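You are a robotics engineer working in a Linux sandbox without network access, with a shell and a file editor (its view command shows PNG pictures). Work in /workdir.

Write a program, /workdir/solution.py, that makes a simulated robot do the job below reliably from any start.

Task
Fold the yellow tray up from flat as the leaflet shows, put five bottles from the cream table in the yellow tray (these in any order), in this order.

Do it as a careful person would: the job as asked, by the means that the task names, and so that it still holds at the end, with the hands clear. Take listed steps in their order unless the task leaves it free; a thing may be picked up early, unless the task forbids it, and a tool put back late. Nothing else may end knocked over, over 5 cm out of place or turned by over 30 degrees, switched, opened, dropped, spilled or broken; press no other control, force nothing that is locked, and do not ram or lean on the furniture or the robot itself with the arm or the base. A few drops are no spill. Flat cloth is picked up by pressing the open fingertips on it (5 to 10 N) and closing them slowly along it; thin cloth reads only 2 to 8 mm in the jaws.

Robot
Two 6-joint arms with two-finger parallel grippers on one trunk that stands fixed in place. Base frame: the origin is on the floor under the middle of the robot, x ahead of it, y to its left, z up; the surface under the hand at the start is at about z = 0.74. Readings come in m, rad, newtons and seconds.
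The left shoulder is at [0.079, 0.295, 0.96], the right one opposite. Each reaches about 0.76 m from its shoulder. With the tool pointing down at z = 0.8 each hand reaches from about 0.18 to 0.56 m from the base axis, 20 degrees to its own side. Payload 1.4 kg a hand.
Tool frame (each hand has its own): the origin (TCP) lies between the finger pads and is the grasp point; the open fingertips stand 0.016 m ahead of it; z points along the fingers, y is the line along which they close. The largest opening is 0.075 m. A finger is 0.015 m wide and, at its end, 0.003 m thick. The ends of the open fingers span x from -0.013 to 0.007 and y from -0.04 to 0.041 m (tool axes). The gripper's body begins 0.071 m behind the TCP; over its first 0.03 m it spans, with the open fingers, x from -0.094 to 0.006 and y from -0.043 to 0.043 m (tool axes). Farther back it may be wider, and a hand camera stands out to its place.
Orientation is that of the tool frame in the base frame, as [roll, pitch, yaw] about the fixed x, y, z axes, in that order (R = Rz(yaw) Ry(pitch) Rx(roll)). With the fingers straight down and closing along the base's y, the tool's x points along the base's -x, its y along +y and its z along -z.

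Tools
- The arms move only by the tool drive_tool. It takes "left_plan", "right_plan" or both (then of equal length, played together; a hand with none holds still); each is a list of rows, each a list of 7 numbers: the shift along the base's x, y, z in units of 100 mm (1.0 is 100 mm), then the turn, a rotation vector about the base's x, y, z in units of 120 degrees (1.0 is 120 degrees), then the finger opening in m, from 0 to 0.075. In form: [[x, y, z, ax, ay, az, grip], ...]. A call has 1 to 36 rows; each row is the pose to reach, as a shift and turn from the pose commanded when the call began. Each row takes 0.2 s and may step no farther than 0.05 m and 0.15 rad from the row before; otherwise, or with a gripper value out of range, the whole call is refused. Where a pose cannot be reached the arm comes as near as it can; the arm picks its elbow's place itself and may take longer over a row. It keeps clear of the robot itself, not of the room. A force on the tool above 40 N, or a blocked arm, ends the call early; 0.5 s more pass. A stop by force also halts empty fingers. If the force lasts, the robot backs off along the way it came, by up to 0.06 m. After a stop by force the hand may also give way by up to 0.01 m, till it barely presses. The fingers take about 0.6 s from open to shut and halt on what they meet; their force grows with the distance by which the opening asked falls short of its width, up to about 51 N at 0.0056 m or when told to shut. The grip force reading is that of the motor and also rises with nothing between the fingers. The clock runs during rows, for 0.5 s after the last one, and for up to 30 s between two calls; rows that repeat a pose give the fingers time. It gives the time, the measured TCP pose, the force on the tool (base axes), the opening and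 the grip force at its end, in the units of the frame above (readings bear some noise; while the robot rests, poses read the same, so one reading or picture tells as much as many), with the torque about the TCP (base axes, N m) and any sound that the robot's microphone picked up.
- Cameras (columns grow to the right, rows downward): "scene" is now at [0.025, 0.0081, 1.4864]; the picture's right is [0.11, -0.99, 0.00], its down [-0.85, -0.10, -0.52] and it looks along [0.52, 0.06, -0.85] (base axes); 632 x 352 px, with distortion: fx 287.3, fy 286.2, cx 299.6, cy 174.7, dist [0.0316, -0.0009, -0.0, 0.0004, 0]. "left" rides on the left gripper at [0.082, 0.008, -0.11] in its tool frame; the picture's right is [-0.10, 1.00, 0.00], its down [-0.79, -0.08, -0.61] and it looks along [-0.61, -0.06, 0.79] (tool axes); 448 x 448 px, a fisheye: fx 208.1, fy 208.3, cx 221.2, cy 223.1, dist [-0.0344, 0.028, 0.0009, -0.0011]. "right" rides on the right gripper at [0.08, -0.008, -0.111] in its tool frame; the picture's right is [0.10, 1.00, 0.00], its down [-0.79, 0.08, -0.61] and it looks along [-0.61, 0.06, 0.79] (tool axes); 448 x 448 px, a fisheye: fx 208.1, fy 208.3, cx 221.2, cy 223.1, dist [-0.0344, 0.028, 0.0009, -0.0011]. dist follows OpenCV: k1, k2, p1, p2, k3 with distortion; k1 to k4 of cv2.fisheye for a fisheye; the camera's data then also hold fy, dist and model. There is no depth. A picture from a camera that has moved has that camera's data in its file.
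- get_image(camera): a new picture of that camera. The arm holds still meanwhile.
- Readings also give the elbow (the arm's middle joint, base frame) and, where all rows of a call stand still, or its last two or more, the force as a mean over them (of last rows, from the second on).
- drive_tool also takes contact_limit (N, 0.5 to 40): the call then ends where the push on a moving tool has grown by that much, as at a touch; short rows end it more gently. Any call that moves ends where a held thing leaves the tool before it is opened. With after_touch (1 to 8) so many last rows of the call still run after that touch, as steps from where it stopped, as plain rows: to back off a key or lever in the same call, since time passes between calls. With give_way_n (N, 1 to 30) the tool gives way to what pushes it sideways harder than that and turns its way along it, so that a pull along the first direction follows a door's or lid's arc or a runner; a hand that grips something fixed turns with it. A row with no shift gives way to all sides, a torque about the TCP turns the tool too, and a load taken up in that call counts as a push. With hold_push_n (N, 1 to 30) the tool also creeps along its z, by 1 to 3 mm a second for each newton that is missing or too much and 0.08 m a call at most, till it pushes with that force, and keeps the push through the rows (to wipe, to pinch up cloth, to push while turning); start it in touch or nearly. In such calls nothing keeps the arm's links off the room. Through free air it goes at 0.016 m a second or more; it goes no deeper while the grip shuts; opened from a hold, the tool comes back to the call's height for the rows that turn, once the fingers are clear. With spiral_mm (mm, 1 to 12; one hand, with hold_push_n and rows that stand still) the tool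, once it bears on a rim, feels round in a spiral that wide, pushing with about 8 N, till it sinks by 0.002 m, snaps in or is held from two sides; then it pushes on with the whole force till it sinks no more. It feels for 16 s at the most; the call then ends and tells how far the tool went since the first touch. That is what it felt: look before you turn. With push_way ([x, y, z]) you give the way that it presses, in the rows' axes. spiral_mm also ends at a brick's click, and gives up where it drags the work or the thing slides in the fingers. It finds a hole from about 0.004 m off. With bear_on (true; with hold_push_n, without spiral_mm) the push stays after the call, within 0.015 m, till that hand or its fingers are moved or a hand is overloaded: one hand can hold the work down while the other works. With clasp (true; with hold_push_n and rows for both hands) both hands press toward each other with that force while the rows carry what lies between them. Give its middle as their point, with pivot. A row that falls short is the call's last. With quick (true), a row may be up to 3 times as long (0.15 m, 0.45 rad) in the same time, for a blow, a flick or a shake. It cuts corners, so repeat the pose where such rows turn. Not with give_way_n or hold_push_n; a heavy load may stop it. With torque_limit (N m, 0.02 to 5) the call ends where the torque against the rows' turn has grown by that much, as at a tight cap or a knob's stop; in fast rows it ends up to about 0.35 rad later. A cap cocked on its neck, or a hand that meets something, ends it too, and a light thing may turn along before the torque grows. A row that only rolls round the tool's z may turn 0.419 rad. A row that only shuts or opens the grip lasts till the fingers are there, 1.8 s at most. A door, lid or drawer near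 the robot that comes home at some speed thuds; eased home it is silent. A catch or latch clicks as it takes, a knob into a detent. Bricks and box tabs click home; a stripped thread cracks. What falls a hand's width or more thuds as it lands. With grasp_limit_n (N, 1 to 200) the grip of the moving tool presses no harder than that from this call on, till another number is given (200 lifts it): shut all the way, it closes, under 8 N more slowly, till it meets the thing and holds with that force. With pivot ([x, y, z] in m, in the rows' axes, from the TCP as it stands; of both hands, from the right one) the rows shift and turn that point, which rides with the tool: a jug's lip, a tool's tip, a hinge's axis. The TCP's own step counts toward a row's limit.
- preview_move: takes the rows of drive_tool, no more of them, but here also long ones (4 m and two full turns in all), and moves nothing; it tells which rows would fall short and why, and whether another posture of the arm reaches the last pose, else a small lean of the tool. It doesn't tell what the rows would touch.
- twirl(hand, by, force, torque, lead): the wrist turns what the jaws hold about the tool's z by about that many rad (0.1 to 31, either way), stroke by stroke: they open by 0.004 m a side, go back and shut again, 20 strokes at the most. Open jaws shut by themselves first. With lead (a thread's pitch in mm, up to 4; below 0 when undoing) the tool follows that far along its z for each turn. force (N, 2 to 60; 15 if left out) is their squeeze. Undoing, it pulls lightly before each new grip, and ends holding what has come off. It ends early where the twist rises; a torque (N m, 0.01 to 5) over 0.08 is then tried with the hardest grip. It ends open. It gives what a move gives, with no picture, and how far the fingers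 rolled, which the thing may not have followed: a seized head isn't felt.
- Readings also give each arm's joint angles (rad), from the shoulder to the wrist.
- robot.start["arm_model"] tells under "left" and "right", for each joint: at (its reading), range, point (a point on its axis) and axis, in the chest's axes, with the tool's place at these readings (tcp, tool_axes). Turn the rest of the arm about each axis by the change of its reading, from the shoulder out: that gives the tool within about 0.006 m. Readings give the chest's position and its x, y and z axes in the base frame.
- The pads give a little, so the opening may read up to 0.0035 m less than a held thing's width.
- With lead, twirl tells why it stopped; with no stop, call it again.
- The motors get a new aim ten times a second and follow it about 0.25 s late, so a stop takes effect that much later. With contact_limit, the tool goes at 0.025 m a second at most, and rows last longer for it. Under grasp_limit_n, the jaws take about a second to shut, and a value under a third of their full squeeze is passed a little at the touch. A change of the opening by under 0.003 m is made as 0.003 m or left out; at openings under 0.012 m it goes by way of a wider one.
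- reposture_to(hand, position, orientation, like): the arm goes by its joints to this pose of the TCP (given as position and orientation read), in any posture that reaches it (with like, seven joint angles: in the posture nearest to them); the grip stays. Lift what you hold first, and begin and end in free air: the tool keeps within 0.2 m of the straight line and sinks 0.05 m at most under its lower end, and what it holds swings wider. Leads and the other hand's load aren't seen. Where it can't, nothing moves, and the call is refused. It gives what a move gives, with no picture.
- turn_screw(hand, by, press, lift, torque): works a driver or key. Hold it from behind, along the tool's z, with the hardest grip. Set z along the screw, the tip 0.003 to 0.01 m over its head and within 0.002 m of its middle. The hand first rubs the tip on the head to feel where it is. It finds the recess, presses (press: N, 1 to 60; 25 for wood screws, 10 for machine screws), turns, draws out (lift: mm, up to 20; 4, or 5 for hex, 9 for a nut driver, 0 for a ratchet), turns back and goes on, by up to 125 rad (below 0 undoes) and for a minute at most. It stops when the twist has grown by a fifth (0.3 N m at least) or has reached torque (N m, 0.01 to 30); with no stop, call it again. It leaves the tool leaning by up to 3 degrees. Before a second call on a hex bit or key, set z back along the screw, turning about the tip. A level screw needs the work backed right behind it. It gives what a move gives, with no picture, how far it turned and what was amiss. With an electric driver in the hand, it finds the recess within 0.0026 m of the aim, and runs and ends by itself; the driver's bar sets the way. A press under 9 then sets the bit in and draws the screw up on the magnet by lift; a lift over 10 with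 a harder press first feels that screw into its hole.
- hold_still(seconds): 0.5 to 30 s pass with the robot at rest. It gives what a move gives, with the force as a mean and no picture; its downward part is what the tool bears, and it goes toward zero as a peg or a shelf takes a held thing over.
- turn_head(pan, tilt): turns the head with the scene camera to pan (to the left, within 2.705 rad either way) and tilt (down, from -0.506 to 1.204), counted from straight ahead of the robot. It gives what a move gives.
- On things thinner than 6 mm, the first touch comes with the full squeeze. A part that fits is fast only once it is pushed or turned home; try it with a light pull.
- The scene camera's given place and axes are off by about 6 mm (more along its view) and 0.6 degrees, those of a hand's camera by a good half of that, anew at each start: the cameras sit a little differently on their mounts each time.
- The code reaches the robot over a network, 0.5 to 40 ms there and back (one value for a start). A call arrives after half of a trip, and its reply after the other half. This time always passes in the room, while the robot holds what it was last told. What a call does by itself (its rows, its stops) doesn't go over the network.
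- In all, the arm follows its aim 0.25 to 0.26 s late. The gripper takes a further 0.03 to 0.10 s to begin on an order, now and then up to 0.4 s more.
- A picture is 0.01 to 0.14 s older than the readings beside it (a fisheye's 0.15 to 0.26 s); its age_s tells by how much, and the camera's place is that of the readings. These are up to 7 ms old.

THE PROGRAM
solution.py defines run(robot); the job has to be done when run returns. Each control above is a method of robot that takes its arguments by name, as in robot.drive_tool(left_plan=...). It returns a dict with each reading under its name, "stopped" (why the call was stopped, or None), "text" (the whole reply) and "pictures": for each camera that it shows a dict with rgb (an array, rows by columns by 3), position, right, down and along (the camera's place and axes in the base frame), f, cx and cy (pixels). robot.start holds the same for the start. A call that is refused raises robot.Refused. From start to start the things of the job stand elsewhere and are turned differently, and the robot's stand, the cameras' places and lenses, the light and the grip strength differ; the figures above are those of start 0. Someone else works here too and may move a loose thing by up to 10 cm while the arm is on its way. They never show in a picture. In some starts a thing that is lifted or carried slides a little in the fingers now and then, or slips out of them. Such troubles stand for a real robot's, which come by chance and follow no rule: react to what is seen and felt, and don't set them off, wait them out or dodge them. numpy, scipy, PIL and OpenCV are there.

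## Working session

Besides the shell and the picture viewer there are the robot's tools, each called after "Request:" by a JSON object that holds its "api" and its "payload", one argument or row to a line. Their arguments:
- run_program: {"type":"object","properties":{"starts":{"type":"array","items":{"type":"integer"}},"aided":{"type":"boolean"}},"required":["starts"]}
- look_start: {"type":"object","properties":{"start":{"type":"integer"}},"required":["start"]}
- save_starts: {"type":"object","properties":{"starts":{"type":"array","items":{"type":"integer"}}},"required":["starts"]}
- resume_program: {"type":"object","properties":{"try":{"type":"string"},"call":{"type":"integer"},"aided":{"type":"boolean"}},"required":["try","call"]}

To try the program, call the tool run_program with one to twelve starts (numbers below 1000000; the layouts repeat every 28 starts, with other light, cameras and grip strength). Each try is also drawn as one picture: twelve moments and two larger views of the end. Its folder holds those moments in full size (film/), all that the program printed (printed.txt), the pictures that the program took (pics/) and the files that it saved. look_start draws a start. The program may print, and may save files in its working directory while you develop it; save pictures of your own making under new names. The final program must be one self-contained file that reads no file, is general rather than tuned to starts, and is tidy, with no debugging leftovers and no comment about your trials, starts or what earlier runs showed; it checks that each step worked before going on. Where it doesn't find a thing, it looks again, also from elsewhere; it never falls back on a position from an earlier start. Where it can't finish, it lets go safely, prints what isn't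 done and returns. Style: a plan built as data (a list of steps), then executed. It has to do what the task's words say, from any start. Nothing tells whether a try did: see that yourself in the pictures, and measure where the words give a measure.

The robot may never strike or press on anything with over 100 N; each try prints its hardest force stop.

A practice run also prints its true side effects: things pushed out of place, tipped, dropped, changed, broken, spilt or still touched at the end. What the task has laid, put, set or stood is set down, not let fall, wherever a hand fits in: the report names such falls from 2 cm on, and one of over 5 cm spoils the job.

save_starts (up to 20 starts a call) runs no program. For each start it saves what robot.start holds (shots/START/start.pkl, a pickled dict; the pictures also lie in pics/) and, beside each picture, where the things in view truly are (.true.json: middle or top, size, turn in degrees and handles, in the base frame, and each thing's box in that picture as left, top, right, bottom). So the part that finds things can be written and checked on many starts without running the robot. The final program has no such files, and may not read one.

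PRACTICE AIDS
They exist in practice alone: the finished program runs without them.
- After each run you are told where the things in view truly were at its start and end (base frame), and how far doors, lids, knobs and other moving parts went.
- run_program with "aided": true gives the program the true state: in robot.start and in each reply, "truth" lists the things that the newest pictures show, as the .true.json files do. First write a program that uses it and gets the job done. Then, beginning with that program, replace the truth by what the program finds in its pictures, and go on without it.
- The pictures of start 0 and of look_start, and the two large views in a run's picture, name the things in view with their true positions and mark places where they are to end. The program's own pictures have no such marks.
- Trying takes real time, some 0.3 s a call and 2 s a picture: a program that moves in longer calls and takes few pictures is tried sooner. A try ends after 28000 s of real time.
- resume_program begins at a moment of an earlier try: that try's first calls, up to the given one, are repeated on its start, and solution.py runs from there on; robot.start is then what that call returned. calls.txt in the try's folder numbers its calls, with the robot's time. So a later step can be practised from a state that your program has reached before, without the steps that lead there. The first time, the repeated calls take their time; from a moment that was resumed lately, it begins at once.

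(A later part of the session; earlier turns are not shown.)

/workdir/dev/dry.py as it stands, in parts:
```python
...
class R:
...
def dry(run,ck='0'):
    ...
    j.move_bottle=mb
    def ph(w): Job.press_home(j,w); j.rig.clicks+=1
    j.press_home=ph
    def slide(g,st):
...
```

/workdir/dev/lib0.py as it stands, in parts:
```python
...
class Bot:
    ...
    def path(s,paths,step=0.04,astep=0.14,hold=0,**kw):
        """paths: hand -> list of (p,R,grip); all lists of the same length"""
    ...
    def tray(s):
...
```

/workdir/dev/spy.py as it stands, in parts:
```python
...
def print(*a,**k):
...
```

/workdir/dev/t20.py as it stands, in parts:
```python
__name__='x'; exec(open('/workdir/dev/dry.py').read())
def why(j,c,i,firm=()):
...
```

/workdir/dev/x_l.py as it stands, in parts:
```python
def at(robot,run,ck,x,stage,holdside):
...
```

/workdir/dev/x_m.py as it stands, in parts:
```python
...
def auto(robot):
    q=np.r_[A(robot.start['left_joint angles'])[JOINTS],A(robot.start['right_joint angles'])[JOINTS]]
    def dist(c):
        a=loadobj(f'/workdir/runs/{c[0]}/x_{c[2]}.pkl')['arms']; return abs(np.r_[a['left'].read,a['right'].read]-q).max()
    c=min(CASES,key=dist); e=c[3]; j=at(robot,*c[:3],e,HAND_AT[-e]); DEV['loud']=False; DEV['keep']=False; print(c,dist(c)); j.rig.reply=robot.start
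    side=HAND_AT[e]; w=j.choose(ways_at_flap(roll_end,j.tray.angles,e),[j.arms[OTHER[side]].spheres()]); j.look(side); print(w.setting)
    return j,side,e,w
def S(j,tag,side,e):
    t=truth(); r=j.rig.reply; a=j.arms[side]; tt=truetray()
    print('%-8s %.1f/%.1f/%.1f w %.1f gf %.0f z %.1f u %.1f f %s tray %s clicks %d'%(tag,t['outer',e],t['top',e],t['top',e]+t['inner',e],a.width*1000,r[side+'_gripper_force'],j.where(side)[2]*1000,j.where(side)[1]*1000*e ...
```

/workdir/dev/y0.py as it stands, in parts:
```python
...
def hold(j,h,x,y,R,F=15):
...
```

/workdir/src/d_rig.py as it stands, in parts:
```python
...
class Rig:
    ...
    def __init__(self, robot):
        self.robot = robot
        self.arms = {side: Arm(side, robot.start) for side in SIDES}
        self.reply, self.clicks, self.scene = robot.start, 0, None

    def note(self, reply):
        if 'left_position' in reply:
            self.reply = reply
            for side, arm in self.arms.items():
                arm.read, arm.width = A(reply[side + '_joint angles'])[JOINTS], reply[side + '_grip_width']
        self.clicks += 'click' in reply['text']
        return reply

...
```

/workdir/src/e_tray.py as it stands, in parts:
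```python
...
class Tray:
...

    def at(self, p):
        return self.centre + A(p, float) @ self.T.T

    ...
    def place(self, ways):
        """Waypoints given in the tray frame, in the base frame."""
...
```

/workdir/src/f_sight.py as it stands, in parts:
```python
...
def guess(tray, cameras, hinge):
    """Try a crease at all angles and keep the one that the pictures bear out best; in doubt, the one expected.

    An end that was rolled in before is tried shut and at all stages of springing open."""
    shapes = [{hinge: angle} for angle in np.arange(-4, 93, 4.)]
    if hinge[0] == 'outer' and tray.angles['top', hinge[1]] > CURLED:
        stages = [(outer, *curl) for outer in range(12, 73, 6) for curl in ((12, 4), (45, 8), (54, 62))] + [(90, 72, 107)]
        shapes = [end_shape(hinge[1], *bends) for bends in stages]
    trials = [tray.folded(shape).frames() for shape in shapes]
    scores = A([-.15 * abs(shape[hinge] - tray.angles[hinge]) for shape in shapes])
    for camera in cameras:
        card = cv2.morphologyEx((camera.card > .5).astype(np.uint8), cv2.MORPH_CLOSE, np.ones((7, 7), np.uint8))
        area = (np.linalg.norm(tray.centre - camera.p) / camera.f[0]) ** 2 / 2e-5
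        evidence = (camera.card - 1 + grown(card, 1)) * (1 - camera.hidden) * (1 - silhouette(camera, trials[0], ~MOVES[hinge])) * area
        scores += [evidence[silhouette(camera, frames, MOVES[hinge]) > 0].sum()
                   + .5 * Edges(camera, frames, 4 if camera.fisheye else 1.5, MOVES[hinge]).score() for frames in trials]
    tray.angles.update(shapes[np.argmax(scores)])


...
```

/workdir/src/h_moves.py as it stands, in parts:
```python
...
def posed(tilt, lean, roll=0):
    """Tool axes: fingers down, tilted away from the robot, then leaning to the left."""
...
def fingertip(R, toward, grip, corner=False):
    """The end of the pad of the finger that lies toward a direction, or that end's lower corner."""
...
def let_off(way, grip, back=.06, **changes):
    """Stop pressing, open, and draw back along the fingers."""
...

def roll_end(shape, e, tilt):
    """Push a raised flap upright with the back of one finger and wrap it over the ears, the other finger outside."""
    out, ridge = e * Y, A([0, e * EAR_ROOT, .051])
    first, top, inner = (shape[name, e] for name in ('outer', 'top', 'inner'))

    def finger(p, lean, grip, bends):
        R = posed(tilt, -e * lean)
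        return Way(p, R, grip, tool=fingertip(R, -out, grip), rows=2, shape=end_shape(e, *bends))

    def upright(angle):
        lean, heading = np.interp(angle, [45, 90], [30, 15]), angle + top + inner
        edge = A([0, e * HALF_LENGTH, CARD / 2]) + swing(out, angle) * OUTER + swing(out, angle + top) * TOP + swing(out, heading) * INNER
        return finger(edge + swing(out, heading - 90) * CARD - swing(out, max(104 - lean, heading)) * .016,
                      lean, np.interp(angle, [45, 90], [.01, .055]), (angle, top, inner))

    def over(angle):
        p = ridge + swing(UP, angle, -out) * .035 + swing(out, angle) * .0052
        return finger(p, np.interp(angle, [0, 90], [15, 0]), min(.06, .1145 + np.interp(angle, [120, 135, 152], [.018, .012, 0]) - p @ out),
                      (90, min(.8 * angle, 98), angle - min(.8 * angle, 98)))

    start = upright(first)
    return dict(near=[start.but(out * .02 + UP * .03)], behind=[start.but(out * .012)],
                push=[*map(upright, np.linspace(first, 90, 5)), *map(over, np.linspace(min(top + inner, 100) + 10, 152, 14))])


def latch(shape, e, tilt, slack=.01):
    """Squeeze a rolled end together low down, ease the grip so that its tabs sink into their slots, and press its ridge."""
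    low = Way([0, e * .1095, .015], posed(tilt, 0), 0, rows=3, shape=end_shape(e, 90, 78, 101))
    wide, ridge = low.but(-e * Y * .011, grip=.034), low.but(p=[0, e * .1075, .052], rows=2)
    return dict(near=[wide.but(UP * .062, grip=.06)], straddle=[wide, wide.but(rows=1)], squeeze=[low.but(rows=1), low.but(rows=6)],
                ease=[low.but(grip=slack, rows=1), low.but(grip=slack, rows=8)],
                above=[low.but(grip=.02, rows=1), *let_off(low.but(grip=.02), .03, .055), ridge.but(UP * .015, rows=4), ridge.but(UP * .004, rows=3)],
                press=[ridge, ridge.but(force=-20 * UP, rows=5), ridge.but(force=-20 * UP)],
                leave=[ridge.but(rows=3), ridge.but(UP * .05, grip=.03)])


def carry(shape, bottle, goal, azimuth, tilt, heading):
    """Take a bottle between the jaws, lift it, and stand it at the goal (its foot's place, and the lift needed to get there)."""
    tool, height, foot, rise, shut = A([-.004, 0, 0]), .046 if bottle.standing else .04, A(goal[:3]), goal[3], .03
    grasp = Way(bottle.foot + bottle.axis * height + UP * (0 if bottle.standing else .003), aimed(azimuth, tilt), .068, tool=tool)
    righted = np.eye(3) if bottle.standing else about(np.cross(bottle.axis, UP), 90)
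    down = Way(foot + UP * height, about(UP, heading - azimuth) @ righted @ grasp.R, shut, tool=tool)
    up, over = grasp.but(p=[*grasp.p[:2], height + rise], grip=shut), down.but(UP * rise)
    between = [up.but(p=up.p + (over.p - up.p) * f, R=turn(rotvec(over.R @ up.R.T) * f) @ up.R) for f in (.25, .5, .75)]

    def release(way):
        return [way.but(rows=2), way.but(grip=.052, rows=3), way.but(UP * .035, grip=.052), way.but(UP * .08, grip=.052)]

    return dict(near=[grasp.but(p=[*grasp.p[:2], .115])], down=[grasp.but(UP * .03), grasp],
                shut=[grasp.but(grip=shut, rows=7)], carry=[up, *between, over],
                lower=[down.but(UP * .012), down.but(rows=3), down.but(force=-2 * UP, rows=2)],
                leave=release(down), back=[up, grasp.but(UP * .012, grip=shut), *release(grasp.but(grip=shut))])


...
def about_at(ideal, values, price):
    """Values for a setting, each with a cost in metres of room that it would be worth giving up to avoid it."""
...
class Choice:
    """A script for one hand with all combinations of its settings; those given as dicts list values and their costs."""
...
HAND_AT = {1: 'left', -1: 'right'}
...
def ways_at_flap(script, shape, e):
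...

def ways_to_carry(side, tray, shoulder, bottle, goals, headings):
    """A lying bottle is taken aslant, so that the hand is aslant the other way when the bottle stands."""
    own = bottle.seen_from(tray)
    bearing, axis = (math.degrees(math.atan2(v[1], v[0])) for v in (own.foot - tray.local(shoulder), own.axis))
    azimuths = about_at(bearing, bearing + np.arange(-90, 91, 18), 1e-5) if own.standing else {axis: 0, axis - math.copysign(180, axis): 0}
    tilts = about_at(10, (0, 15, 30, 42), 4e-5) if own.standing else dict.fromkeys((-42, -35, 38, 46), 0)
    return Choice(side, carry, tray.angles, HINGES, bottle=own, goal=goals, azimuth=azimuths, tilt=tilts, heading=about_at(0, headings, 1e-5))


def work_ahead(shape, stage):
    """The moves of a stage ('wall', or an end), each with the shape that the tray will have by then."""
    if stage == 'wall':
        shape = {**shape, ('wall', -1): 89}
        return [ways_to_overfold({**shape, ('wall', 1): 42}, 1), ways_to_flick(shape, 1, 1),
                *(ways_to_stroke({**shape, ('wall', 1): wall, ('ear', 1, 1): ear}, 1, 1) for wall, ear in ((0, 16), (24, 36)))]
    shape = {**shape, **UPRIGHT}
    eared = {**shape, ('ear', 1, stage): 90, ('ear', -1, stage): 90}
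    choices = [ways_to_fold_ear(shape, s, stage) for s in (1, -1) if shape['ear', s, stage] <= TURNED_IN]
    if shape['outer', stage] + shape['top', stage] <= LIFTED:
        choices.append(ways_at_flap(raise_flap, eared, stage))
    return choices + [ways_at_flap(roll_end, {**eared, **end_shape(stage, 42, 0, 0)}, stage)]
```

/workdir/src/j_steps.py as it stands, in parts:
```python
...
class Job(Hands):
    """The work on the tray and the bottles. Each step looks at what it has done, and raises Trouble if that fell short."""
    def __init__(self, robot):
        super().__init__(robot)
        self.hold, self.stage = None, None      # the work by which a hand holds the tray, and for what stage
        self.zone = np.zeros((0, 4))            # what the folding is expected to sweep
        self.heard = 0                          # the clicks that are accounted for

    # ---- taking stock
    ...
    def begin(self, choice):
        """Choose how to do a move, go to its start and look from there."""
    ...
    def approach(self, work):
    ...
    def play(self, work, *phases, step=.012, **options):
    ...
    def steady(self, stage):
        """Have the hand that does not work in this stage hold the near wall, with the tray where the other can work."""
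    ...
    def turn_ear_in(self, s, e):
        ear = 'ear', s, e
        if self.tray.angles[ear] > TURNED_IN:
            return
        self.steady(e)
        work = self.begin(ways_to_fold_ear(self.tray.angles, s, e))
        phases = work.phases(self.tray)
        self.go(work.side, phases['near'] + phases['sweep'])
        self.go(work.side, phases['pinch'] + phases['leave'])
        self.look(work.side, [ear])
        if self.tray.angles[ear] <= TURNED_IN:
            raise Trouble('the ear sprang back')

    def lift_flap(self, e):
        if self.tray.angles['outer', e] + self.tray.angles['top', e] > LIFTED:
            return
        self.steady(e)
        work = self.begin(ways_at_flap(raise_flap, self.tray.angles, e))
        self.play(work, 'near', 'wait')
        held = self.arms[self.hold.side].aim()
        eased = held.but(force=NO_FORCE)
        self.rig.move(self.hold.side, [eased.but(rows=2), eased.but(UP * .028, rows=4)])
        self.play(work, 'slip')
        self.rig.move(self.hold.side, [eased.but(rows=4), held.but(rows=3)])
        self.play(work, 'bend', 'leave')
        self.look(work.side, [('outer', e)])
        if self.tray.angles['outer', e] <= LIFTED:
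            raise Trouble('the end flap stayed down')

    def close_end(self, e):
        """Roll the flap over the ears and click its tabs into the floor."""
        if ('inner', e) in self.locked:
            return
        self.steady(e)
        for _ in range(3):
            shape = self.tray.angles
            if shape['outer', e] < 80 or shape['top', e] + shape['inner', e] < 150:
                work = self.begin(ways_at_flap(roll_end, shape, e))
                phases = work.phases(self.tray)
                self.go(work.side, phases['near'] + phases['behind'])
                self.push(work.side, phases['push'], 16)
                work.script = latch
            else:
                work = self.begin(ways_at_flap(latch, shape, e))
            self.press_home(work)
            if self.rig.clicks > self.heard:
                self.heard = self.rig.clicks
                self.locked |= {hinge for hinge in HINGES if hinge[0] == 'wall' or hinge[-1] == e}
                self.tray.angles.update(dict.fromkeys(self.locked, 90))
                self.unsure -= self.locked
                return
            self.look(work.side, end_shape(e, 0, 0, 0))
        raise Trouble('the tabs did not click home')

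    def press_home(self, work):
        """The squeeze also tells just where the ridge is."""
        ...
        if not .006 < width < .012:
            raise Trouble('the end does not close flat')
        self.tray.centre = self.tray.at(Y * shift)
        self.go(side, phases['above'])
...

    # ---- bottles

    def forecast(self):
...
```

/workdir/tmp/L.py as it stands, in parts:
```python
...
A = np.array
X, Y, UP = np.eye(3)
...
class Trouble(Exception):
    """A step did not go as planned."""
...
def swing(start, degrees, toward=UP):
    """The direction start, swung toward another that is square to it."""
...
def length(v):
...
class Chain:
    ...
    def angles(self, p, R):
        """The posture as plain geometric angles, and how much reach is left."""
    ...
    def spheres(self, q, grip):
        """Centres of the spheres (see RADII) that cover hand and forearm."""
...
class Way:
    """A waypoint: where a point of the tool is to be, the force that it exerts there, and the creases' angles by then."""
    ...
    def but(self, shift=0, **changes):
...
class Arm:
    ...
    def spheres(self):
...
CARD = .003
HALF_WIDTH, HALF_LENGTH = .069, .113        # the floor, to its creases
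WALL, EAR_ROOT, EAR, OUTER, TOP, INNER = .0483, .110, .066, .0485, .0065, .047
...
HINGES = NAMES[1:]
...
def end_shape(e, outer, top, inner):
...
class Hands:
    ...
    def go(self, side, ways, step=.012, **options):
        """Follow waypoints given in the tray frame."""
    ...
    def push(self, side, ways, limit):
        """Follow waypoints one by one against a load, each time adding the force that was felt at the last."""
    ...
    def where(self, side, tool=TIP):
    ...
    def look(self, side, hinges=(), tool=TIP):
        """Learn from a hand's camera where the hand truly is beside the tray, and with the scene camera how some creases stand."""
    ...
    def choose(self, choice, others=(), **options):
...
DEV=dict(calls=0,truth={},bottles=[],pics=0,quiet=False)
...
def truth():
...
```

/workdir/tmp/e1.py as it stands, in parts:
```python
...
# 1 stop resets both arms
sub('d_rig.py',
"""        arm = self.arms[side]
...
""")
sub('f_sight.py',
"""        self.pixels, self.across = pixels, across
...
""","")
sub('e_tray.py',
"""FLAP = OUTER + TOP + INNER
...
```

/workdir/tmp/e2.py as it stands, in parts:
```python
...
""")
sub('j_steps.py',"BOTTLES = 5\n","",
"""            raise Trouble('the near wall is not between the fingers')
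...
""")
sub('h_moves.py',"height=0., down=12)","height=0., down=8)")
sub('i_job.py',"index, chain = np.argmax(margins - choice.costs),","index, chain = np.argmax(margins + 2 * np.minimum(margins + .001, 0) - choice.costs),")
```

```bash
cd /workdir; cat $(ls -d runs/* | sort -V | tail -1)/out.txt
```

```text
('084_start20', '10', '267', -1) 0.0
{'e': -1, 'tilt': 30}
rolled   90.4/98.9/147.1 w 25.3 gf 1 z 32.1 u 101.7 f [-0.  1. -6.] tray [483. 170.] clicks 1
straddle 90.4/98.0/139.5 w 34.7 gf 2 z 23.8 u 92.8 f [ 0.  0. -2.] tray [483. 170.] clicks 1
squeeze  89.9/70.1/180.1 w 9.0 gf 58 z 24.0 u 102.4 f [-1.  1.  1.] tray [484. 170.] clicks 1
drag     89.7/78.2/180.3 w 14.5 gf 3 z 14.1 u 109.2 f [-1.  5. -7.] tray [484. 169.] clicks 1
unload   89.6/79.8/179.0 w 13.8 gf 0 z 12.8 u 104.6 f [-2.  2.  5.] tray [484. 169.] clicks 1
   note: 293 ['heard: click, click']
squeeze  89.5/80.5/180.5 w 9.0 gf 58 z 14.0 u 103.6 f [-2.  2.  4.] tray [484. 169.] clicks 2
drag     89.6/81.4/180.5 w 14.3 gf 2 z 3.8 u 111.0 f [-1.  6. -4.] tray [484. 168.] clicks 2
unload   89.6/81.4/179.1 w 13.8 gf 0 z 9.8 u 106.3 f [-1.  1.  4.] tray [484. 168.] clicks 2
above    89.5/81.4/179.1 w 29.9 gf 0 z 67.1 u 110.2 f [0. 0. 1.] tray [484. 168.] clicks 2
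looked   89.5/81.4/179.1 w 29.9 gf 0 z 66.2 u 112.2 f [0. 0. 1.] tray [484. 168.] clicks 2
90 -0.4790794533932208
-90 -0.2075366338150908
Traceback (most recent call last):
  File "solution.py", line 2130, in run
    try: _run(Spy(robot))
         ~~~~^^^^^^^^^^^^
  File "solution.py", line 2121, in run
    j.go(side,[r.but(UP*.02)]); j.go(side,[r.but(UP*.004,rows=3)]); S(j,'over',side,e)
    ~~~~^^^^^^^^^^^^^^^^^^^^^^
  File "solution.py", line 2036, in g
    r=f(s,*a,**k); after(s,r,*a,**k); return r
  File "solution.py", line 1320, in go
    self.rig.move(side, [way.but(-self.arms[side].error) for way in self.tray.place(ways)], step, **options)
    ~~~~~~~~~~~~~^^^^^^^^^^^^^^^^^^^^^^^^^^^^^^^^^^^^^^^^^^^^^^^^^^^^^^^^^^^^^^^^^^^^^^^^^^^^^^^^^^^^^^^^^^^
  File "solution.py", line 379, in move
    raise Trouble(f'the {side} hand cannot reach that far')
<run_path>.Trouble: the right hand cannot reach that far

cpu 1 s
```

```bash
cd /workdir && cat > tmp/e4.py <<'EOF'
import sys; sys.path.insert(0,'dev'); from ed import *
cut('h_moves.py','def latch(','def carry(','''def latch(shape, e, tilt, width=.009):
    """Squeeze a rolled end together low down, then ease the grip and drag its inner wall down, tabs into slots."""
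    low = Way([0, e * .1095, .013], posed(tilt, 0), 0, rows=3, shape=end_shape(e, 90, 78, 101))
    wide, eased, dragging = low.but(-e * Y * .011, grip=.034), width + .0045, low.but(force=e * Y * 7 - UP * 13)
    return dict(near=[wide.but(UP * .064, grip=.06)], straddle=[wide, wide.but(rows=1)], squeeze=[low.but(rows=1), low.but(rows=5)],
                drag=[dragging, dragging.but(grip=eased, rows=1), dragging.but(grip=eased), low.but(grip=eased)],
                leave=let_off(low.but(grip=eased), .03))


def press_ridge(shape, e, tilt, roll):
    """Press a latched end's ridge level with the closed fingertips set across it."""
    ridge = Way([0, e * .107, .052], posed(tilt, 0, roll), 0, rows=3)
    pressing = ridge.but(force=-18 * UP)
    return dict(near=[ridge.but(UP * .03)], above=[ridge.but(UP * .005)],
                press=[ridge, pressing.but(rows=5), pressing, ridge], leave=[ridge.but(UP * .04)])


''')
sub('h_moves.py','''def ways_to_carry(''','''def ways_to_press(shape, e):
    return Choice(HAND_AT[e], press_ridge, shape, e=e, tilt=about_at(0, (0, 10, 20, 30), 5e-5), roll={90: 0, -90: 0, 60: .003, -60: .003})


def ways_to_carry(''')
cut('j_steps.py','''            self.press_home(work)
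''','''    # ---- bottles''','''            if self.snap(work):
                self.locked |= {hinge for hinge in HINGES if hinge[0] == 'wall' or hinge[-1] == e}
                self.tray.angles.update(dict.fromkeys(self.locked, 90))
                self.unsure -= self.locked
                self.level_ridge(e)
                return
            self.look(work.side, end_shape(e, 0, 0, 0))
        raise Trouble('the tabs did not click home')

    def snap(self, work):
        """Work the tabs into their slots, and tell whether they clicked. The squeeze also shows just where the end is."""
        side, clicks = work.side, self.rig.clicks
        self.play(work, 'straddle')
        for _ in range(5):
            self.play(work, 'squeeze', grasp_limit_n=200)
            width = self.arms[side].width
            if not .006 < width < .02:
                raise Trouble('the end is not between the fingers')
            self.tray.centre = self.tray.at(Y * (self.where(side) - work.phases(self.tray)['squeeze'][0].p))
            phases = work.phases(self.tray, width=width)
            self.go(side, phases['drag'])
            if self.rig.clicks > clicks:
                break
        self.go(side, phases['leave'])
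        return self.rig.clicks > clicks

    def level_ridge(self, e):
        work = self.choose(ways_to_press(self.tray.angles, e), [self.arms[self.hold.side].spheres()], firm=self.room.bottles)
        if work.margin > 0:
            self.approach(work)
            self.play(work, 'near', 'above')
            phases = work.phases(self.tray)
            miss = Y * (phases['above'][0].p - self.where(work.side))
            self.go(work.side, [way.but(miss) for way in phases['press']] + phases['leave'])

''')
sub('j_steps.py',"        self.heard = 0                          # the clicks that are accounted for\n","")
sub('dev/dry.py',"def ph(w): Job.press_home(j,w); j.rig.clicks+=1\n    j.press_home=ph","def ph(w): Job.snap(j,w); return True\n    j.snap=ph")
EOF
python3 tmp/e4.py; cat > dev/zr.py <<'EOF'
def run(robot):
    j,side,e,w=auto(robot); P=w.phases(j.tray); arm=j.arms[side]
    j.go(side,P['near']+P['behind']); j.push(side,P['push'],16); S(j,'rolled',side,e)
    w.script=latch; DEV['loud']=True
    print(j.snap(w)); S(j,'snapped',side,e); j.tray.angles.update(end_shape(e,90,90,90))
    j.level_ridge(e); S(j,'end',side,e)
EOF
./mk3.sh dev/x_l.py dev/x_m.py dev/zr.py
```

```text
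(no output)
```

Request:
{"api": "resume_program", "payload": {
  "try": "084_start20",
  "call": 267,
  "aided": true
}}

```text
start 20: the program ran to its end; ended at 792 s after 35 calls; force stops 0; side effects: stall tray is still touched; stall tray front is still touched; picture: runs/088_start20/film.png
truly, at the start (base frame, m): yellow tray middle [0.517, 0.173, 0.741], turned -84.0 degrees; bottle middle [0.402, -0.033, 0.778], turned -170.0 degrees; yellow tray inside top [0.521, 0.174, 0.743], turned -84.0 degrees; bottle middle [0.425, 0.432, 0.778], turned -124.0 degrees; bottle middle [0.728, 0.407, 0.778], turned 106.0 degrees; bottle middle [0.635, -0.069, 0.778], turned -105.0 degrees; bottle middle [0.489, 0.489, 0.778], turned 1.0 degrees; yellow tray left front ear middle [0.412, 0.304, 0.741], turned to 0.0 degrees (shut 90.0, open 0.0); yellow tray right front ear middle [0.44, 0.024, 0.741], turned to 0.0 degrees (shut 90.0, open 0.0); yellow tray front wall middle [0.425, 0.164, 0.741], turned to 0.0 degrees (shut 90.0, open 0.0); yellow tray left outer wall middle [0.504, 0.31, 0.741], turned to 0.0 degrees (shut 90.0, open 0.0); yellow tray left wall top middle [0.501, 0.337, 0.741], turned to 0.0 degrees (shut 90.0, open 0.0); yellow tray left inner wall middle [0.499, 0.364, 0.741], turned to 0.0 degrees (shut 90.0, open 0.0); yellow tray right wall top middle [0.534, 0.009, 0.741], turned to 0.0 degrees (shut 90.0, open 0.0); yellow tray right inner wall middle [0.536, -0.018, 0.741], turned to 0.0 degrees (shut 90.0, open 0.0); yellow tray right outer wall middle [0.531, 0.036, 0.741], turned to 0.0 degrees (shut 90.0, open 0.0)
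truly, at the end (base frame, m): yellow tray middle [0.485, 0.169, 0.741], turned -93.0 degrees; yellow tray inside top [0.489, 0.169, 0.743], turned -93.0 degrees; bottle middle [0.635, -0.069, 0.778], turned -105.0 degrees; bottle middle [0.728, 0.407, 0.778], turned 106.0 degrees; yellow tray right wall top middle [0.479, 0.059, 0.79], turned to 86.3 degrees (shut 90.0, open 0.0); yellow tray front wall middle [0.416, 0.172, 0.766], turned to 91.6 degrees (shut 90.0, open 0.0); yellow tray left inner wall middle [0.49, 0.275, 0.767], turned to 97.8 degrees (shut 90.0, open 0.0); yellow tray right inner wall middle [0.479, 0.063, 0.766], turned to 92.9 degrees (shut 90.0, open 0.0); yellow tray right outer wall middle [0.479, 0.056, 0.766], turned to 89.4 degrees (shut 90.0, open 0.0); yellow tray left outer wall middle [0.49, 0.282, 0.766], turned to 89.5 degrees (shut 90.0, open 0.0); yellow tray left wall top middle [0.49, 0.279, 0.79], turned to 81.2 degrees (shut 90.0, open 0.0); yellow tray right front ear middle [0.441, 0.061, 0.763], turned to 89.6 degrees (shut 90.0, open 0.0); yellow tray right back ear middle [0.518, 0.057, 0.765], turned to 89.6 degrees (shut 90.0, open 0.0); yellow tray back wall middle [0.554, 0.165, 0.766], turned to 89.4 degrees (shut 90.0, open 0.0); tray leaflet middle [0.783, 0.149, 0.873], turned -93.0 degrees; deer card middle [0.403, -0.302, 0.824], turned -90.0 degrees
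truly, parts that move: yellow tray left front ear turns from 90 (shut) to 0 (open) degrees: 0 at the start, 0 to 0 on the way, 0 at the end; yellow tray right front ear turns from 90 (shut) to 0 (open) degrees: 0 at the start, 0 to 90.1 on the way, 89.6 at the end; yellow tray front wall turns from 90 (shut) to 0 (open) degrees: 0 at the start, 0 to 91.6 on the way, 91.6 at the end; yellow tray left outer wall turns from 90 (shut) to 0 (open) degrees: 0 at the start, 0 to 89.5 on the way, 89.5 at the end; yellow tray left wall top turns from 90 (shut) to 0 (open) degrees: 0 at the start, 0 to 81.2 on the way, 81.2 at the end; yellow tray left inner wall turns from 90 (shut) to 0 (open) degrees: 0 at the start, 0 to 98 on the way, 97.8 at the end; yellow tray right wall top turns from 90 (shut) to 0 (open) degrees: 0 at the start, 0 to 99.8 on the way, 86.3 at the end; yellow tray right inner wall turns from 90 (shut) to 0 (open) degrees: 0 at the start, 0 to 110.6 on the way, 92.9 at the end
```

```bash
cd /workdir; cat $(ls -d runs/* | sort -V | tail -1)/out.txt
```

```text
('084_start20', '10', '267', -1) 0.0
{'e': -1, 'tilt': 30}
rolled   90.2/99.2/156.0 w 25.3 gf 2 z 19.8 u 100.8 f [-2.  3. -3.] tray [482. 170.] clicks 1
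   go 289 lag [-0.6  4.3  6.3] f [ 0.2 -0.4 -0.3] w 0.0331 w+=88 w-=92 e+-=90 e--=90 o-=90 t-=98 i-=46
   go 290 lag [1.  6.8 8.1] f [ 0.4 -0.6 -0.5] w 0.0087 t-=69 i-=111
   go 291 lag [-2.5 -1.3 -4.6] f [ 0.8  0.4 -1.6] w 0.0136 t-=79 i-=100
   go 292 lag [-2.9 -0.1 -4.5] f [ 1.   0.4 -2. ] w 0.0085 i-=102
   go 293 lag [-3.  -2.  -4.5] f [ 0.4  0.3 -0.7] w 0.0133 
   go 294 lag [-3.1 -1.1 -5. ] f [-0.1 -0.1  0.6] w 0.0085 
   go 295 lag [-3.  -1.1 -4.7] f [-0.5 -0.4  1.6] w 0.0133 i-=99
   note: 296 ['heard: click, click']
   go 296 lag [-2.2 -1.  -4.2] f [-0.6 -0.4  1.7] w 0.0085 
   go 297 lag [-3.7 -1.5 -5.6] f [-1.2 -0.8  3.6] w 0.0136 
   go 298 lag [-1.7 -2.6 -2.9] f [-1.  -0.5  3. ] w 0.0306 
True
snapped  89.6/80.2/179.0 w 30.6 gf 0 z 62.1 u 112.1 f [-1.  0.  3.] tray [484. 169.] clicks 2
 > 298 right press_ridge {'tilt': 30, 'roll': 90} m8
  fit 300 OK [[66, 50]] moved [-1.1 -1.5] -0.0  | w+=89
   go 301 lag [0.3 1.3 1.7] f [-0.1 -0.2 -0.3] w 0.0 
   go 302 lag [-0.9 -2.8 -2.1] f [-0.5  0.1  0.1] w 0.0 t-=86 i-=93
end      89.4/86.3/179.2 w 0.0 gf 45 z 89.9 u 109.8 f [-1. -0.  0.] tray [485. 169.] clicks 2
cpu 1 s
```

```bash
cd /workdir
cat > tmp/e5.py <<'EOF'
import sys; sys.path.insert(0,'dev'); from ed import *
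cut('j_steps.py','''        self.steady(e)
        for _ in range(3):
            shape = self.tray.angles
            if shape['outer', e] < 80''','''    # ---- bottles''','''        self.steady(e)
        for _ in range(3):
            if not self.tray.rolled(e):
                self.snap(self.roll(e))
            elif not self.rig.clicked:
                self.snap(self.begin(ways_at_flap(latch, self.tray.angles, e)))
            if self.tray.rolled(e):
                self.press_home(e)
                if self.rig.clicked:
                    self.locked |= {hinge for hinge in HINGES if hinge[0] == 'wall' or hinge[-1] == e}
                    self.tray.angles.update(dict.fromkeys(self.locked, 90))
                    self.unsure -= self.locked
                    self.rig.clicked = False
                    return
                self.look(HAND_AT[e], [('outer', e)])
        raise Trouble('the tabs did not click home')

    def roll(self, e):
        """Roll a flap in, and give the work that follows, for which the hand is then in place."""
        work = self.begin(ways_at_flap(roll_end, self.tray.angles, e))
        phases = work.phases(self.tray)
        self.go(work.side, phases['near'] + phases['behind'])
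        self.push(work.side, phases['push'], 16)
        work.script, self.rig.clicked = latch, False
        return work

    def snap(self, work):
        """Work the tabs into their slots. The squeeze also shows just where the end is."""
        side, flat = work.side, 0
        self.play(work, 'straddle')
        for _ in range(4):
            self.play(work, 'squeeze', grasp_limit_n=200)
            width = self.arms[side].width
            if not .006 < width < .02:
                raise Trouble('the end is not between the fingers')
            self.tray.centre = self.tray.at(Y * (self.where(side) - work.phases(self.tray)['squeeze'][0].p))
            phases, flat = work.phases(self.tray, width=width), flat + (width < .0105)
            self.go(side, phases['drag'])
            if self.rig.clicked or flat == 2:
                break
        self.go(side, phases['leave'])
        if not self.rig.clicked:
            self.look(side, [('outer', work.setting['e'])])

    def press_home(self, e):
        work = self.begin(ways_to_press(self.tray.angles, e))
        self.play(work, 'near', 'above')
        phases = work.phases(self.tray)
        miss = Y * (phases['above'][0].p - self.where(work.side))
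        self.go(work.side, [way.but(miss) for way in phases['press']] + phases['leave'])

''')
sub('d_rig.py',"self.reply, self.clicks, self.scene = robot.start, 0, None","self.reply, self.clicked, self.scene = robot.start, False, None",
"self.clicks += 'click' in reply['text']","self.clicked |= 'click' in reply['text']")
sub('e_tray.py','''    def at(self, p):''','''    def rolled(self, e):
        return self.angles['outer', e] > 80 and self.angles['top', e] + self.angles['inner', e] > 150

    def at(self, p):''')
sub('h_moves.py',"force=-18 * UP","force=-22 * UP",
"roll={90: 0, -90: 0, 60: .003, -60: .003})","\n                  roll={90: 0, -90: 0, 60: .002, -60: .002, 30: .006, -30: .006})",
"5e-5), \n","5e-5),\n",
"""    return choices + [ways_at_flap(roll_end, {**eared, **end_shape(stage, 42, 0, 0)}, stage)]""",
"""    else:
        choices.append(ways_to_press({**eared, **end_shape(stage, 90, 90, 90)}, stage))
    return choices + [ways_at_flap(roll_end, {**eared, **end_shape(stage, 42, 0, 0)}, stage)]""")
sub('dev/dry.py',"def ph(w): Job.snap(j,w); return True\n    j.snap=ph","def ph(e): Job.press_home(j,e); j.rig.clicked=True\n    j.press_home=ph; j.rig.clicked=False")
sub('dev/x_m.py',"j.rig.clicks))","j.rig.clicked))","j.rig.reply=robot.start","j.rig.reply=robot.start; j.rig.clicked=False")
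EOF
python3 tmp/e5.py; grep -n "def work_ahead" -A 16 src/h_moves.py | tail -9; cat > dev/zr.py <<'EOF'
def run(robot):
    j,side,e,w=auto(robot); DEV['loud']=True
    try: j.close_end(e)
    finally: S(j,'end',side,e)
EOF
./mk3.sh dev/x_l.py dev/x_m.py dev/zr.py; ./ctx.sh 084_start23 356 378 120
```

```text
302-                *(ways_to_stroke({**shape, ('wall', 1): wall, ('ear', 1, 1): ear}, 1, 1) for wall, ear in ((0, 16), (24, 36)))]
303-    shape = {**shape, **UPRIGHT}
304-    eared = {**shape, ('ear', 1, stage): 90, ('ear', -1, stage): 90}
305-    choices = [ways_to_fold_ear(shape, s, stage) for s in (1, -1) if shape['ear', s, stage] <= TURNED_IN]
306-    if shape['outer', stage] + shape['top', stage] <= LIFTED:
307-        choices.append(ways_at_flap(raise_flap, eared, stage))
308-    else:
309-        choices.append(ways_to_press({**eared, **end_shape(stage, 90, 90, 90)}, stage))
310-    return choices + [ways_at_flap(roll_end, {**eared, **end_shape(stage, 42, 0, 0)}, stage)]
  fit 356 OK [[81, 70]] moved [-0.6  2.1] -0.3  | 
   go 357 lag [-0.9 -2.1  1.3] f [-0.2  0.6  0.8] w 0.0104 
   go 358 lag [-1.3 -1.7 -2.4] f [-0.2  0.4  0.7] w 0.0104 
   go 359 lag [ 0.1  3.3 -1.3] f [ 0.1 -0.4 -0.2] w 0.0172 o+=48
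   go 360 lag [-0.2  1.8 -3.3] f [ 0.1 -0.8 -0.5] w 0.03 o+=60
   go 361 lag [ 0.6  0.4 -3. ] f [-0.1 -0.8 -0.3] w 0.0428 o+=72 t+=4 i+=3
   go 362 lag [ 0.2  1.9 -3.1] f [-0.6 -0.6  1.7] w 0.0548 e-+=89 o+=85
   go 363 lag [-1.4  1.8  0.7] f [-0.3 -1.   0.8] w 0.0236 o+=90
   go 364 lag [-0.9  2.5  1.9] f [-0.1 -1.5  0.1] w 0.0304 e++=91 t+=8 i+=6
   go 365 lag [-1.   1.8  2.7] f [ 0.4 -2.1 -1.9] w 0.0368 t+=13 i+=10
   go 366 lag [-1.   0.4  2.8] f [ 0.9 -2.4 -3.9] w 0.042 e-+=91 t+=22 i+=13
   go 367 lag [-0.4 -1.2  1.5] f [ 1.1 -2.4 -4.6] w 0.0478 e++=94 t+=34
   go 368 lag [ 0.3 -4.4 -0.8] f [ 0.7 -1.5 -2.7] w 0.0508 e++=96 t+=48
   go 369 lag [-0.2 -3.8  3.6] f [ 0.9 -1.  -3.4] w 0.0536 t+=52
   go 370 lag [ 0.8 -4.7  0.8] f [ 0.7 -0.2 -2.7] w 0.0566 t+=54 i+=27
   go 371 lag [ 0.3 -3.8  3.2] f [ 0.8  0.4 -3.9] w 0.0566 i+=32
   go 372 lag [ 0.  -2.9  2.6] f [ 0.9  0.8 -4.3] w 0.0566 t+=52 i+=46
   go 373 lag [ 0.9 -0.4 -0.2] f [ 0.7  0.9 -4. ] w 0.0566 e++=94 t+=54 i+=62
   go 374 lag [ 0.1  1.8 -0.2] f [ 0.7  0.7 -3.7] w 0.0488 e++=90 e-+=90 o+=88 t+=57 i+=72
   go 375 lag [ 0.3 -0.8 -2.6] f [ 0.2  1.  -1.7] w 0.0382 i+=84
   go 376 lag [0.5 0.6 2.3] f [ 0.1  0.9 -1.6] w 0.0256 i+=94
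   go 377 lag [ 0.7 -0.7  5.6] f [ 0.4  0.1 -1.9] w 0.0314 t+=53 i+=92
   go 378 lag [ 1.3 -2.5  4.9] f [ 0.2  0.4 -1.2] w 0.0084 o+=90 t+=60 i+=120
```

Request:
{"api": "resume_program", "payload": {
  "try": "084_start23",
  "call": 356,
  "aided": true
}}

```text
start 23: the program ran to its end; ended at 1148 s after 31 calls; force stops 0; side effects: stall tray is still touched; stall tray back is still touched; picture: runs/089_start23/film.png
truly, at the start (base frame, m): yellow tray middle [0.553, 0.248, 0.741], turned 63.0 degrees; bottle middle [0.458, 0.464, 0.778], turned -107.0 degrees; yellow tray inside top [0.549, 0.25, 0.743], turned 63.0 degrees; bottle middle [0.639, 0.47, 0.778], turned 113.0 degrees; bottle middle [0.531, 0.491, 0.778], turned 14.0 degrees; bottle middle [0.485, -0.09, 0.778], turned -147.0 degrees; bottle middle [0.682, 0.025, 0.778], turned -123.0 degrees; yellow tray back wall middle [0.469, 0.29, 0.741], turned to 0.0 degrees (shut 90.0, open 0.0); yellow tray left back ear middle [0.407, 0.164, 0.741], turned to 0.0 degrees (shut 90.0, open 0.0); yellow tray left inner wall middle [0.466, 0.077, 0.741], turned to 0.0 degrees (shut 90.0, open 0.0); yellow tray left wall top middle [0.478, 0.101, 0.741], turned to 0.0 degrees (shut 90.0, open 0.0); yellow tray left outer wall middle [0.491, 0.125, 0.741], turned to 0.0 degrees (shut 90.0, open 0.0); yellow tray right back ear middle [0.534, 0.415, 0.741], turned to 0.0 degrees (shut 90.0, open 0.0); yellow tray left front ear middle [0.571, 0.081, 0.741], turned to 0.0 degrees (shut 90.0, open 0.0); deer card middle [0.403, -0.302, 0.824], turned -90.0 degrees; yellow tray right outer wall middle [0.614, 0.371, 0.741], turned to 0.0 degrees (shut 90.0, open 0.0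)
truly, at the end (base frame, m): yellow tray middle [0.486, 0.162, 0.741], turned 83.0 degrees; bottle middle [0.598, -0.109, 0.778], turned 110.0 degrees; yellow tray inside top [0.482, 0.163, 0.743], turned 83.0 degrees; bottle middle [0.682, 0.025, 0.778], turned -123.0 degrees; yellow tray right wall top middle [0.499, 0.272, 0.789], turned to 94.9 degrees (shut 90.0, open 0.0); yellow tray back wall middle [0.417, 0.17, 0.766], turned to 89.4 degrees (shut 90.0, open 0.0); yellow tray left back ear middle [0.435, 0.056, 0.765], turned to 86.4 degrees (shut 90.0, open 0.0); yellow tray right inner wall middle [0.499, 0.268, 0.765], turned to 84.3 degrees (shut 90.0, open 0.0); yellow tray right outer wall middle [0.499, 0.275, 0.766], turned to 89.4 degrees (shut 90.0, open 0.0); yellow tray right front ear middle [0.538, 0.267, 0.766], turned to 89.6 degrees (shut 90.0, open 0.0); yellow tray left outer wall middle [0.471, 0.03, 0.756], turned to 36.9 degrees (shut 90.0, open 0.0); yellow tray left front ear middle [0.512, 0.047, 0.766], turned to 87.6 degrees (shut 90.0, open 0.0); yellow tray left wall top middle [0.468, 0.009, 0.772], turned to 1.1 degrees (shut 90.0, open 0.0); yellow tray left inner wall middle [0.466, -0.012, 0.789], turned to 1.2 degrees (shut 90.0, open 0.0); yellow tray front wall middle [0.556, 0.154, 0.766], turned to 87.7 degrees (shut 90.0, open 0.0); tray leaflet middle [0.838, 0.084, 0.873], turned -89.0 degrees
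truly, parts that move: yellow tray back wall turns from 90 (shut) to 0 (open) degrees: 0 at the start, 0 to 91.9 on the way, 89.4 at the end; yellow tray left back ear turns from 90 (shut) to 0 (open) degrees: 0 at the start, 0 to 129.1 on the way, 86.4 at the end; yellow tray left inner wall turns from 90 (shut) to 0 (open) degrees: 0 at the start, 0 to 7.1 on the way, 1.2 at the end; yellow tray left wall top turns from 90 (shut) to 0 (open) degrees: 0 at the start, 0 to 8.2 on the way, 1.1 at the end; yellow tray left outer wall turns from 90 (shut) to 0 (open) degrees: 0 at the start, -0.1 to 39.1 on the way, 36.9 at the end; yellow tray right back ear turns from 90 (shut) to 0 (open) degrees: 0 at the start, 0 to 130.7 on the way, 89.6 at the end; yellow tray left front ear turns from 90 (shut) to 0 (open) degrees: 0 at the start, -1.3 to 134.6 on the way, 87.6 at the end; yellow tray right outer wall turns from 90 (shut) to 0 (open) degrees: 0 at the start, 0 to 90.8 on the way, 89.4 at the end
```

```bash
cd /workdir; cut -c1-130 $(ls -d runs/* | sort -V | tail -1)/out.txt | sed 's/  */ /g' | tail -n +14 | head -70
```

```text
 go 369 lag [ 0.6 0.5 -0.3] f [-0.1 -2.6 -1.1] w 0.0416 e++=93 e-+=95 t+=27
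 go 370 lag [0.5 0.1 1.5] f [ 0.1 -2.7 -1.5] w 0.0474 e-+=96 t+=35
 go 371 lag [ 0.9 -1.8 2.1] f [-0. -2.5 -1.5] w 0.0502 e++=96 t+=45
 go 372 lag [ 1. -2.8 3.3] f [-0.2 -2. -1.2] w 0.0544 e++=98 t+=55
 go 373 lag [ 1.1 -2.3 7.7] f [ 0.3 -1.9 -3.9] w 0.0572 i+=16
 go 374 lag [ 1.1 -3.7 -0. ] f [-0.1 -1.2 -2.4] w 0.0572 t+=69 i+=23
 go 375 lag [ 1.1 -3.5 5.9] f [ 0. -0.7 -3.1] w 0.0572 
 go 376 lag [-0. -3.5 0.1] f [-0.1 -0.2 -2.8] w 0.0544 e++=93 e-+=90 t+=89
 go 377 lag [ 0.5 -3.1 0.8] f [-0.2 0.4 -2.3] w 0.0484 e++=91 o+=88 t+=98
 go 378 lag [-0.3 -3.1 2.5] f [-0.2 0.9 -1.9] w 0.0386 i+=29
 go 379 lag [-0.2 4. 4.9] f [ 0.1 0.3 -3.1] w 0.0238 i+=49
 go 380 lag [-0.8 0.1 6.7] f [ 0.8 -0. -3. ] w 0.0342 i+=44
 go 381 lag [-0.8 -1.4 5.9] f [ 0.6 0.5 -2.3] w 0.0086 t+=76 i+=104
 note: 382 ['heard: click, click']
 go 382 lag [-5.1 3.3 -9.2] f [ 0.1 -0.6 1.9] w 0.0136 t+=83 i+=97
 go 383 lag [ 0. 1.5 -0.6] f [-0.1 -0.3 0.5] w 0.0302 
 > 383 left press_ridge {'tilt': 0.0, 'roll': -60} m8
 fit 385 OK [[69, 47]] moved [2. 0.2] 0.9 | 
 go 386 lag [-0.2 -0.1 2.2] f [ 0.3 0.2 -1.9] w 0.0 
 go 387 lag [-0.6 -0.4 -1.4] f [ 0.1 0.1 -1.2] w 0.0 t+=95 i+=84
end 89.4/94.9/179.2 w 0.0 gf 38 z 90.6 u 106.6 f [ 0. 0. -1.] tray [486. 162.] clicks 0
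cpu 1 s
```

```bash
cd /workdir && cat > tmp/e6.py <<'EOF'
import sys; sys.path.insert(0,'dev'); from ed import *
sub('h_moves.py','''def roll_end(shape, e, tilt):''','''def on_flap(e, angle):
    """Where a fingertip lies on a flap that is wrapped this far over the ears, and the end's shape by then."""
    top = min(.8 * angle, 98)
    return A([0, e * EAR_ROOT, .051]) + swing(UP, angle, -e * Y) * .035 + swing(e * Y, angle) * .0052, (90, top, angle - top)


def roll_end(shape, e, tilt):''',
'''    out, ridge = e * Y, A([0, e * EAR_ROOT, .051])
    first, top, inner = (shape[name, e] for name in ('outer', 'top', 'inner'))
''','''    out, (first, top, inner) = e * Y, (shape[name, e] for name in ('outer', 'top', 'inner'))
''',
'''        p = ridge + swing(UP, angle, -out) * .035 + swing(out, angle) * .0052
        return finger(p, np.interp(angle, [0, 90], [15, 0]), min(.06, .1145 + np.interp(angle, [120, 135, 152], [.018, .012, 0]) - p @ out),
                      (90, min(.8 * angle, 98), angle - min(.8 * angle, 98)))
''','''        p, bends = on_flap(e, angle)
        grip = min(.06, .1145 + np.interp(angle, [120, 135, 152], [.018, .012, 0]) - p @ out)
        return finger(p, np.interp(angle, [0, 90], [15, 0]), grip, bends)
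''',
'''np.linspace(min(top + inner, 100) + 10, 152, 14))])

''','''np.linspace(top + inner + 10, 152, 14))])


def roll_again(shape, e, tilt):
    """Stand a sprung end's outer wall up with one fingertip and press its inner wall down with the other."""
    out, (first, top, inner) = e * Y, (shape[name, e] for name in ('outer', 'top', 'inner'))

    def tips(outside, inside, bends):
        gap = outside - inside
        R = posed(tilt, e * math.degrees(math.atan2(gap[2], gap @ out)))
        return Way(outside, R, length(gap), tool=fingertip(R, out, length(gap)), rows=2, shape=end_shape(e, *bends))

    def upright(angle):
        p = A([0, e * (HALF_LENGTH + CARD / 2), 0]) + swing(out, angle) * OUTER - swing(out, max(angle, 65)) * .014
        p[2] = max(p[2], .006)
        return tips(p, p + swing(-out, 25) * .07, (angle, top, inner))

    def over(angle):
        p, bends = on_flap(e, angle)
        return tips(A([0, e * .1145, min(.034, p[2])]), p, bends)

    behind = upright(first).but(out * .012)
    return dict(near=[behind.but(swing(out, 65) * .06)], behind=[behind],
                push=[*map(upright, np.linspace(first, 90, 6)), *map(over, np.linspace(85, 152, 9))])

''')
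sub('j_steps.py','''        work = self.begin(ways_at_flap(roll_end, self.tray.angles, e))
''','''        shape = self.tray.angles
        work = self.begin(ways_at_flap(roll_again if shape['top', e] + shape['inner', e] > 85 else roll_end, shape, e))
''')
sub('f_sight.py',"(54, 62)","(56, 62)")
EOF
python3 tmp/e6.py; cat > dev/zr.py <<'EOF'
def run(robot):
    j,side,e,w=auto(robot); DEV['keep']=True
    w=j.roll(e); j.play(w,'straddle'); j.play(w,'squeeze'); low=w.phases(j.tray)['squeeze'][-1]; S(j,'squeeze',side,e)
    j.go(side,[low.but(grip=.07,rows=1),low.but(grip=.07),low.but(UP*.07,grip=.07)]); S(j,'off',side,e)
    if truth()['outer',e]>80:
        p=Way([0,e*.09,.04],low.R,0); j.go(side,[p.but(UP*.04,rows=4),p,p.but(e*Y*.03),p.but(e*Y*.03+UP*.04),p.but(UP*.05,grip=.06)]); S(j,'pulled',side,e)
    j.look(side,[('outer',e)]); DEV['loud']=True
    try: j.close_end(e)
    finally: S(j,'end',side,e)
EOF
./mk3.sh dev/x_l.py dev/x_m.py dev/zr.py
```

```text
(no output)
```

Request:
{"api": "resume_program", "payload": {
  "try": "084_start20",
  "call": 267,
  "aided": true
}}

```text
start 20: the program ran to its end; ended at 815 s after 58 calls; force stops 0; side effects: stall tray is still touched; stall tray front is still touched; picture: runs/090_start20/film.png
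truly, at the start (base frame, m): yellow tray middle [0.517, 0.173, 0.741], turned -84.0 degrees; bottle middle [0.402, -0.033, 0.778], turned -170.0 degrees; yellow tray inside top [0.521, 0.174, 0.743], turned -84.0 degrees; bottle middle [0.425, 0.432, 0.778], turned -124.0 degrees; bottle middle [0.728, 0.407, 0.778], turned 106.0 degrees; bottle middle [0.635, -0.069, 0.778], turned -105.0 degrees; bottle middle [0.489, 0.489, 0.778], turned 1.0 degrees; yellow tray left front ear middle [0.412, 0.304, 0.741], turned to 0.0 degrees (shut 90.0, open 0.0); yellow tray right front ear middle [0.44, 0.024, 0.741], turned to 0.0 degrees (shut 90.0, open 0.0); yellow tray front wall middle [0.425, 0.164, 0.741], turned to 0.0 degrees (shut 90.0, open 0.0); yellow tray left outer wall middle [0.504, 0.31, 0.741], turned to 0.0 degrees (shut 90.0, open 0.0); yellow tray left wall top middle [0.501, 0.337, 0.741], turned to 0.0 degrees (shut 90.0, open 0.0); yellow tray left inner wall middle [0.499, 0.364, 0.741], turned to 0.0 degrees (shut 90.0, open 0.0); yellow tray right wall top middle [0.534, 0.009, 0.741], turned to 0.0 degrees (shut 90.0, open 0.0); yellow tray right inner wall middle [0.536, -0.018, 0.741], turned to 0.0 degrees (shut 90.0, open 0.0); yellow tray right outer wall middle [0.531, 0.036, 0.741], turned to 0.0 degrees (shut 90.0, open 0.0)
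truly, at the end (base frame, m): yellow tray middle [0.484, 0.169, 0.741], turned -93.0 degrees; yellow tray inside top [0.488, 0.169, 0.743], turned -93.0 degrees; bottle middle [0.635, -0.069, 0.778], turned -105.0 degrees; bottle middle [0.728, 0.407, 0.778], turned 106.0 degrees; yellow tray right wall top middle [0.478, 0.059, 0.79], turned to 84.3 degrees (shut 90.0, open 0.0); yellow tray front wall middle [0.416, 0.173, 0.766], turned to 91.6 degrees (shut 90.0, open 0.0); yellow tray left inner wall middle [0.49, 0.275, 0.767], turned to 97.8 degrees (shut 90.0, open 0.0); yellow tray left outer wall middle [0.491, 0.282, 0.766], turned to 89.5 degrees (shut 90.0, open 0.0); yellow tray right inner wall middle [0.479, 0.063, 0.767], turned to 94.8 degrees (shut 90.0, open 0.0); yellow tray right outer wall middle [0.478, 0.056, 0.766], turned to 89.5 degrees (shut 90.0, open 0.0); yellow tray left wall top middle [0.49, 0.279, 0.79], turned to 81.2 degrees (shut 90.0, open 0.0); yellow tray right front ear middle [0.441, 0.061, 0.763], turned to 89.6 degrees (shut 90.0, open 0.0); yellow tray right back ear middle [0.517, 0.057, 0.765], turned to 89.6 degrees (shut 90.0, open 0.0); yellow tray back wall middle [0.554, 0.165, 0.766], turned to 89.3 degrees (shut 90.0, open 0.0); tray leaflet middle [0.783, 0.149, 0.873], turned -93.0 degrees; deer card middle [0.403, -0.302, 0.824], turned -90.0 degrees
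truly, parts that move: yellow tray left front ear turns from 90 (shut) to 0 (open) degrees: 0 at the start, 0 to 0 on the way, 0 at the end; yellow tray right front ear turns from 90 (shut) to 0 (open) degrees: 0 at the start, 0 to 90.1 on the way, 89.6 at the end; yellow tray front wall turns from 90 (shut) to 0 (open) degrees: 0 at the start, 0 to 91.6 on the way, 91.6 at the end; yellow tray left outer wall turns from 90 (shut) to 0 (open) degrees: 0 at the start, 0 to 89.5 on the way, 89.5 at the end; yellow tray left wall top turns from 90 (shut) to 0 (open) degrees: 0 at the start, 0 to 81.2 on the way, 81.2 at the end; yellow tray left inner wall turns from 90 (shut) to 0 (open) degrees: 0 at the start, 0 to 98 on the way, 97.8 at the end; yellow tray right wall top turns from 90 (shut) to 0 (open) degrees: 0 at the start, 0 to 99.7 on the way, 84.3 at the end; yellow tray right inner wall turns from 90 (shut) to 0 (open) degrees: 0 at the start, 0 to 111.9 on the way, 94.8 at the end
```

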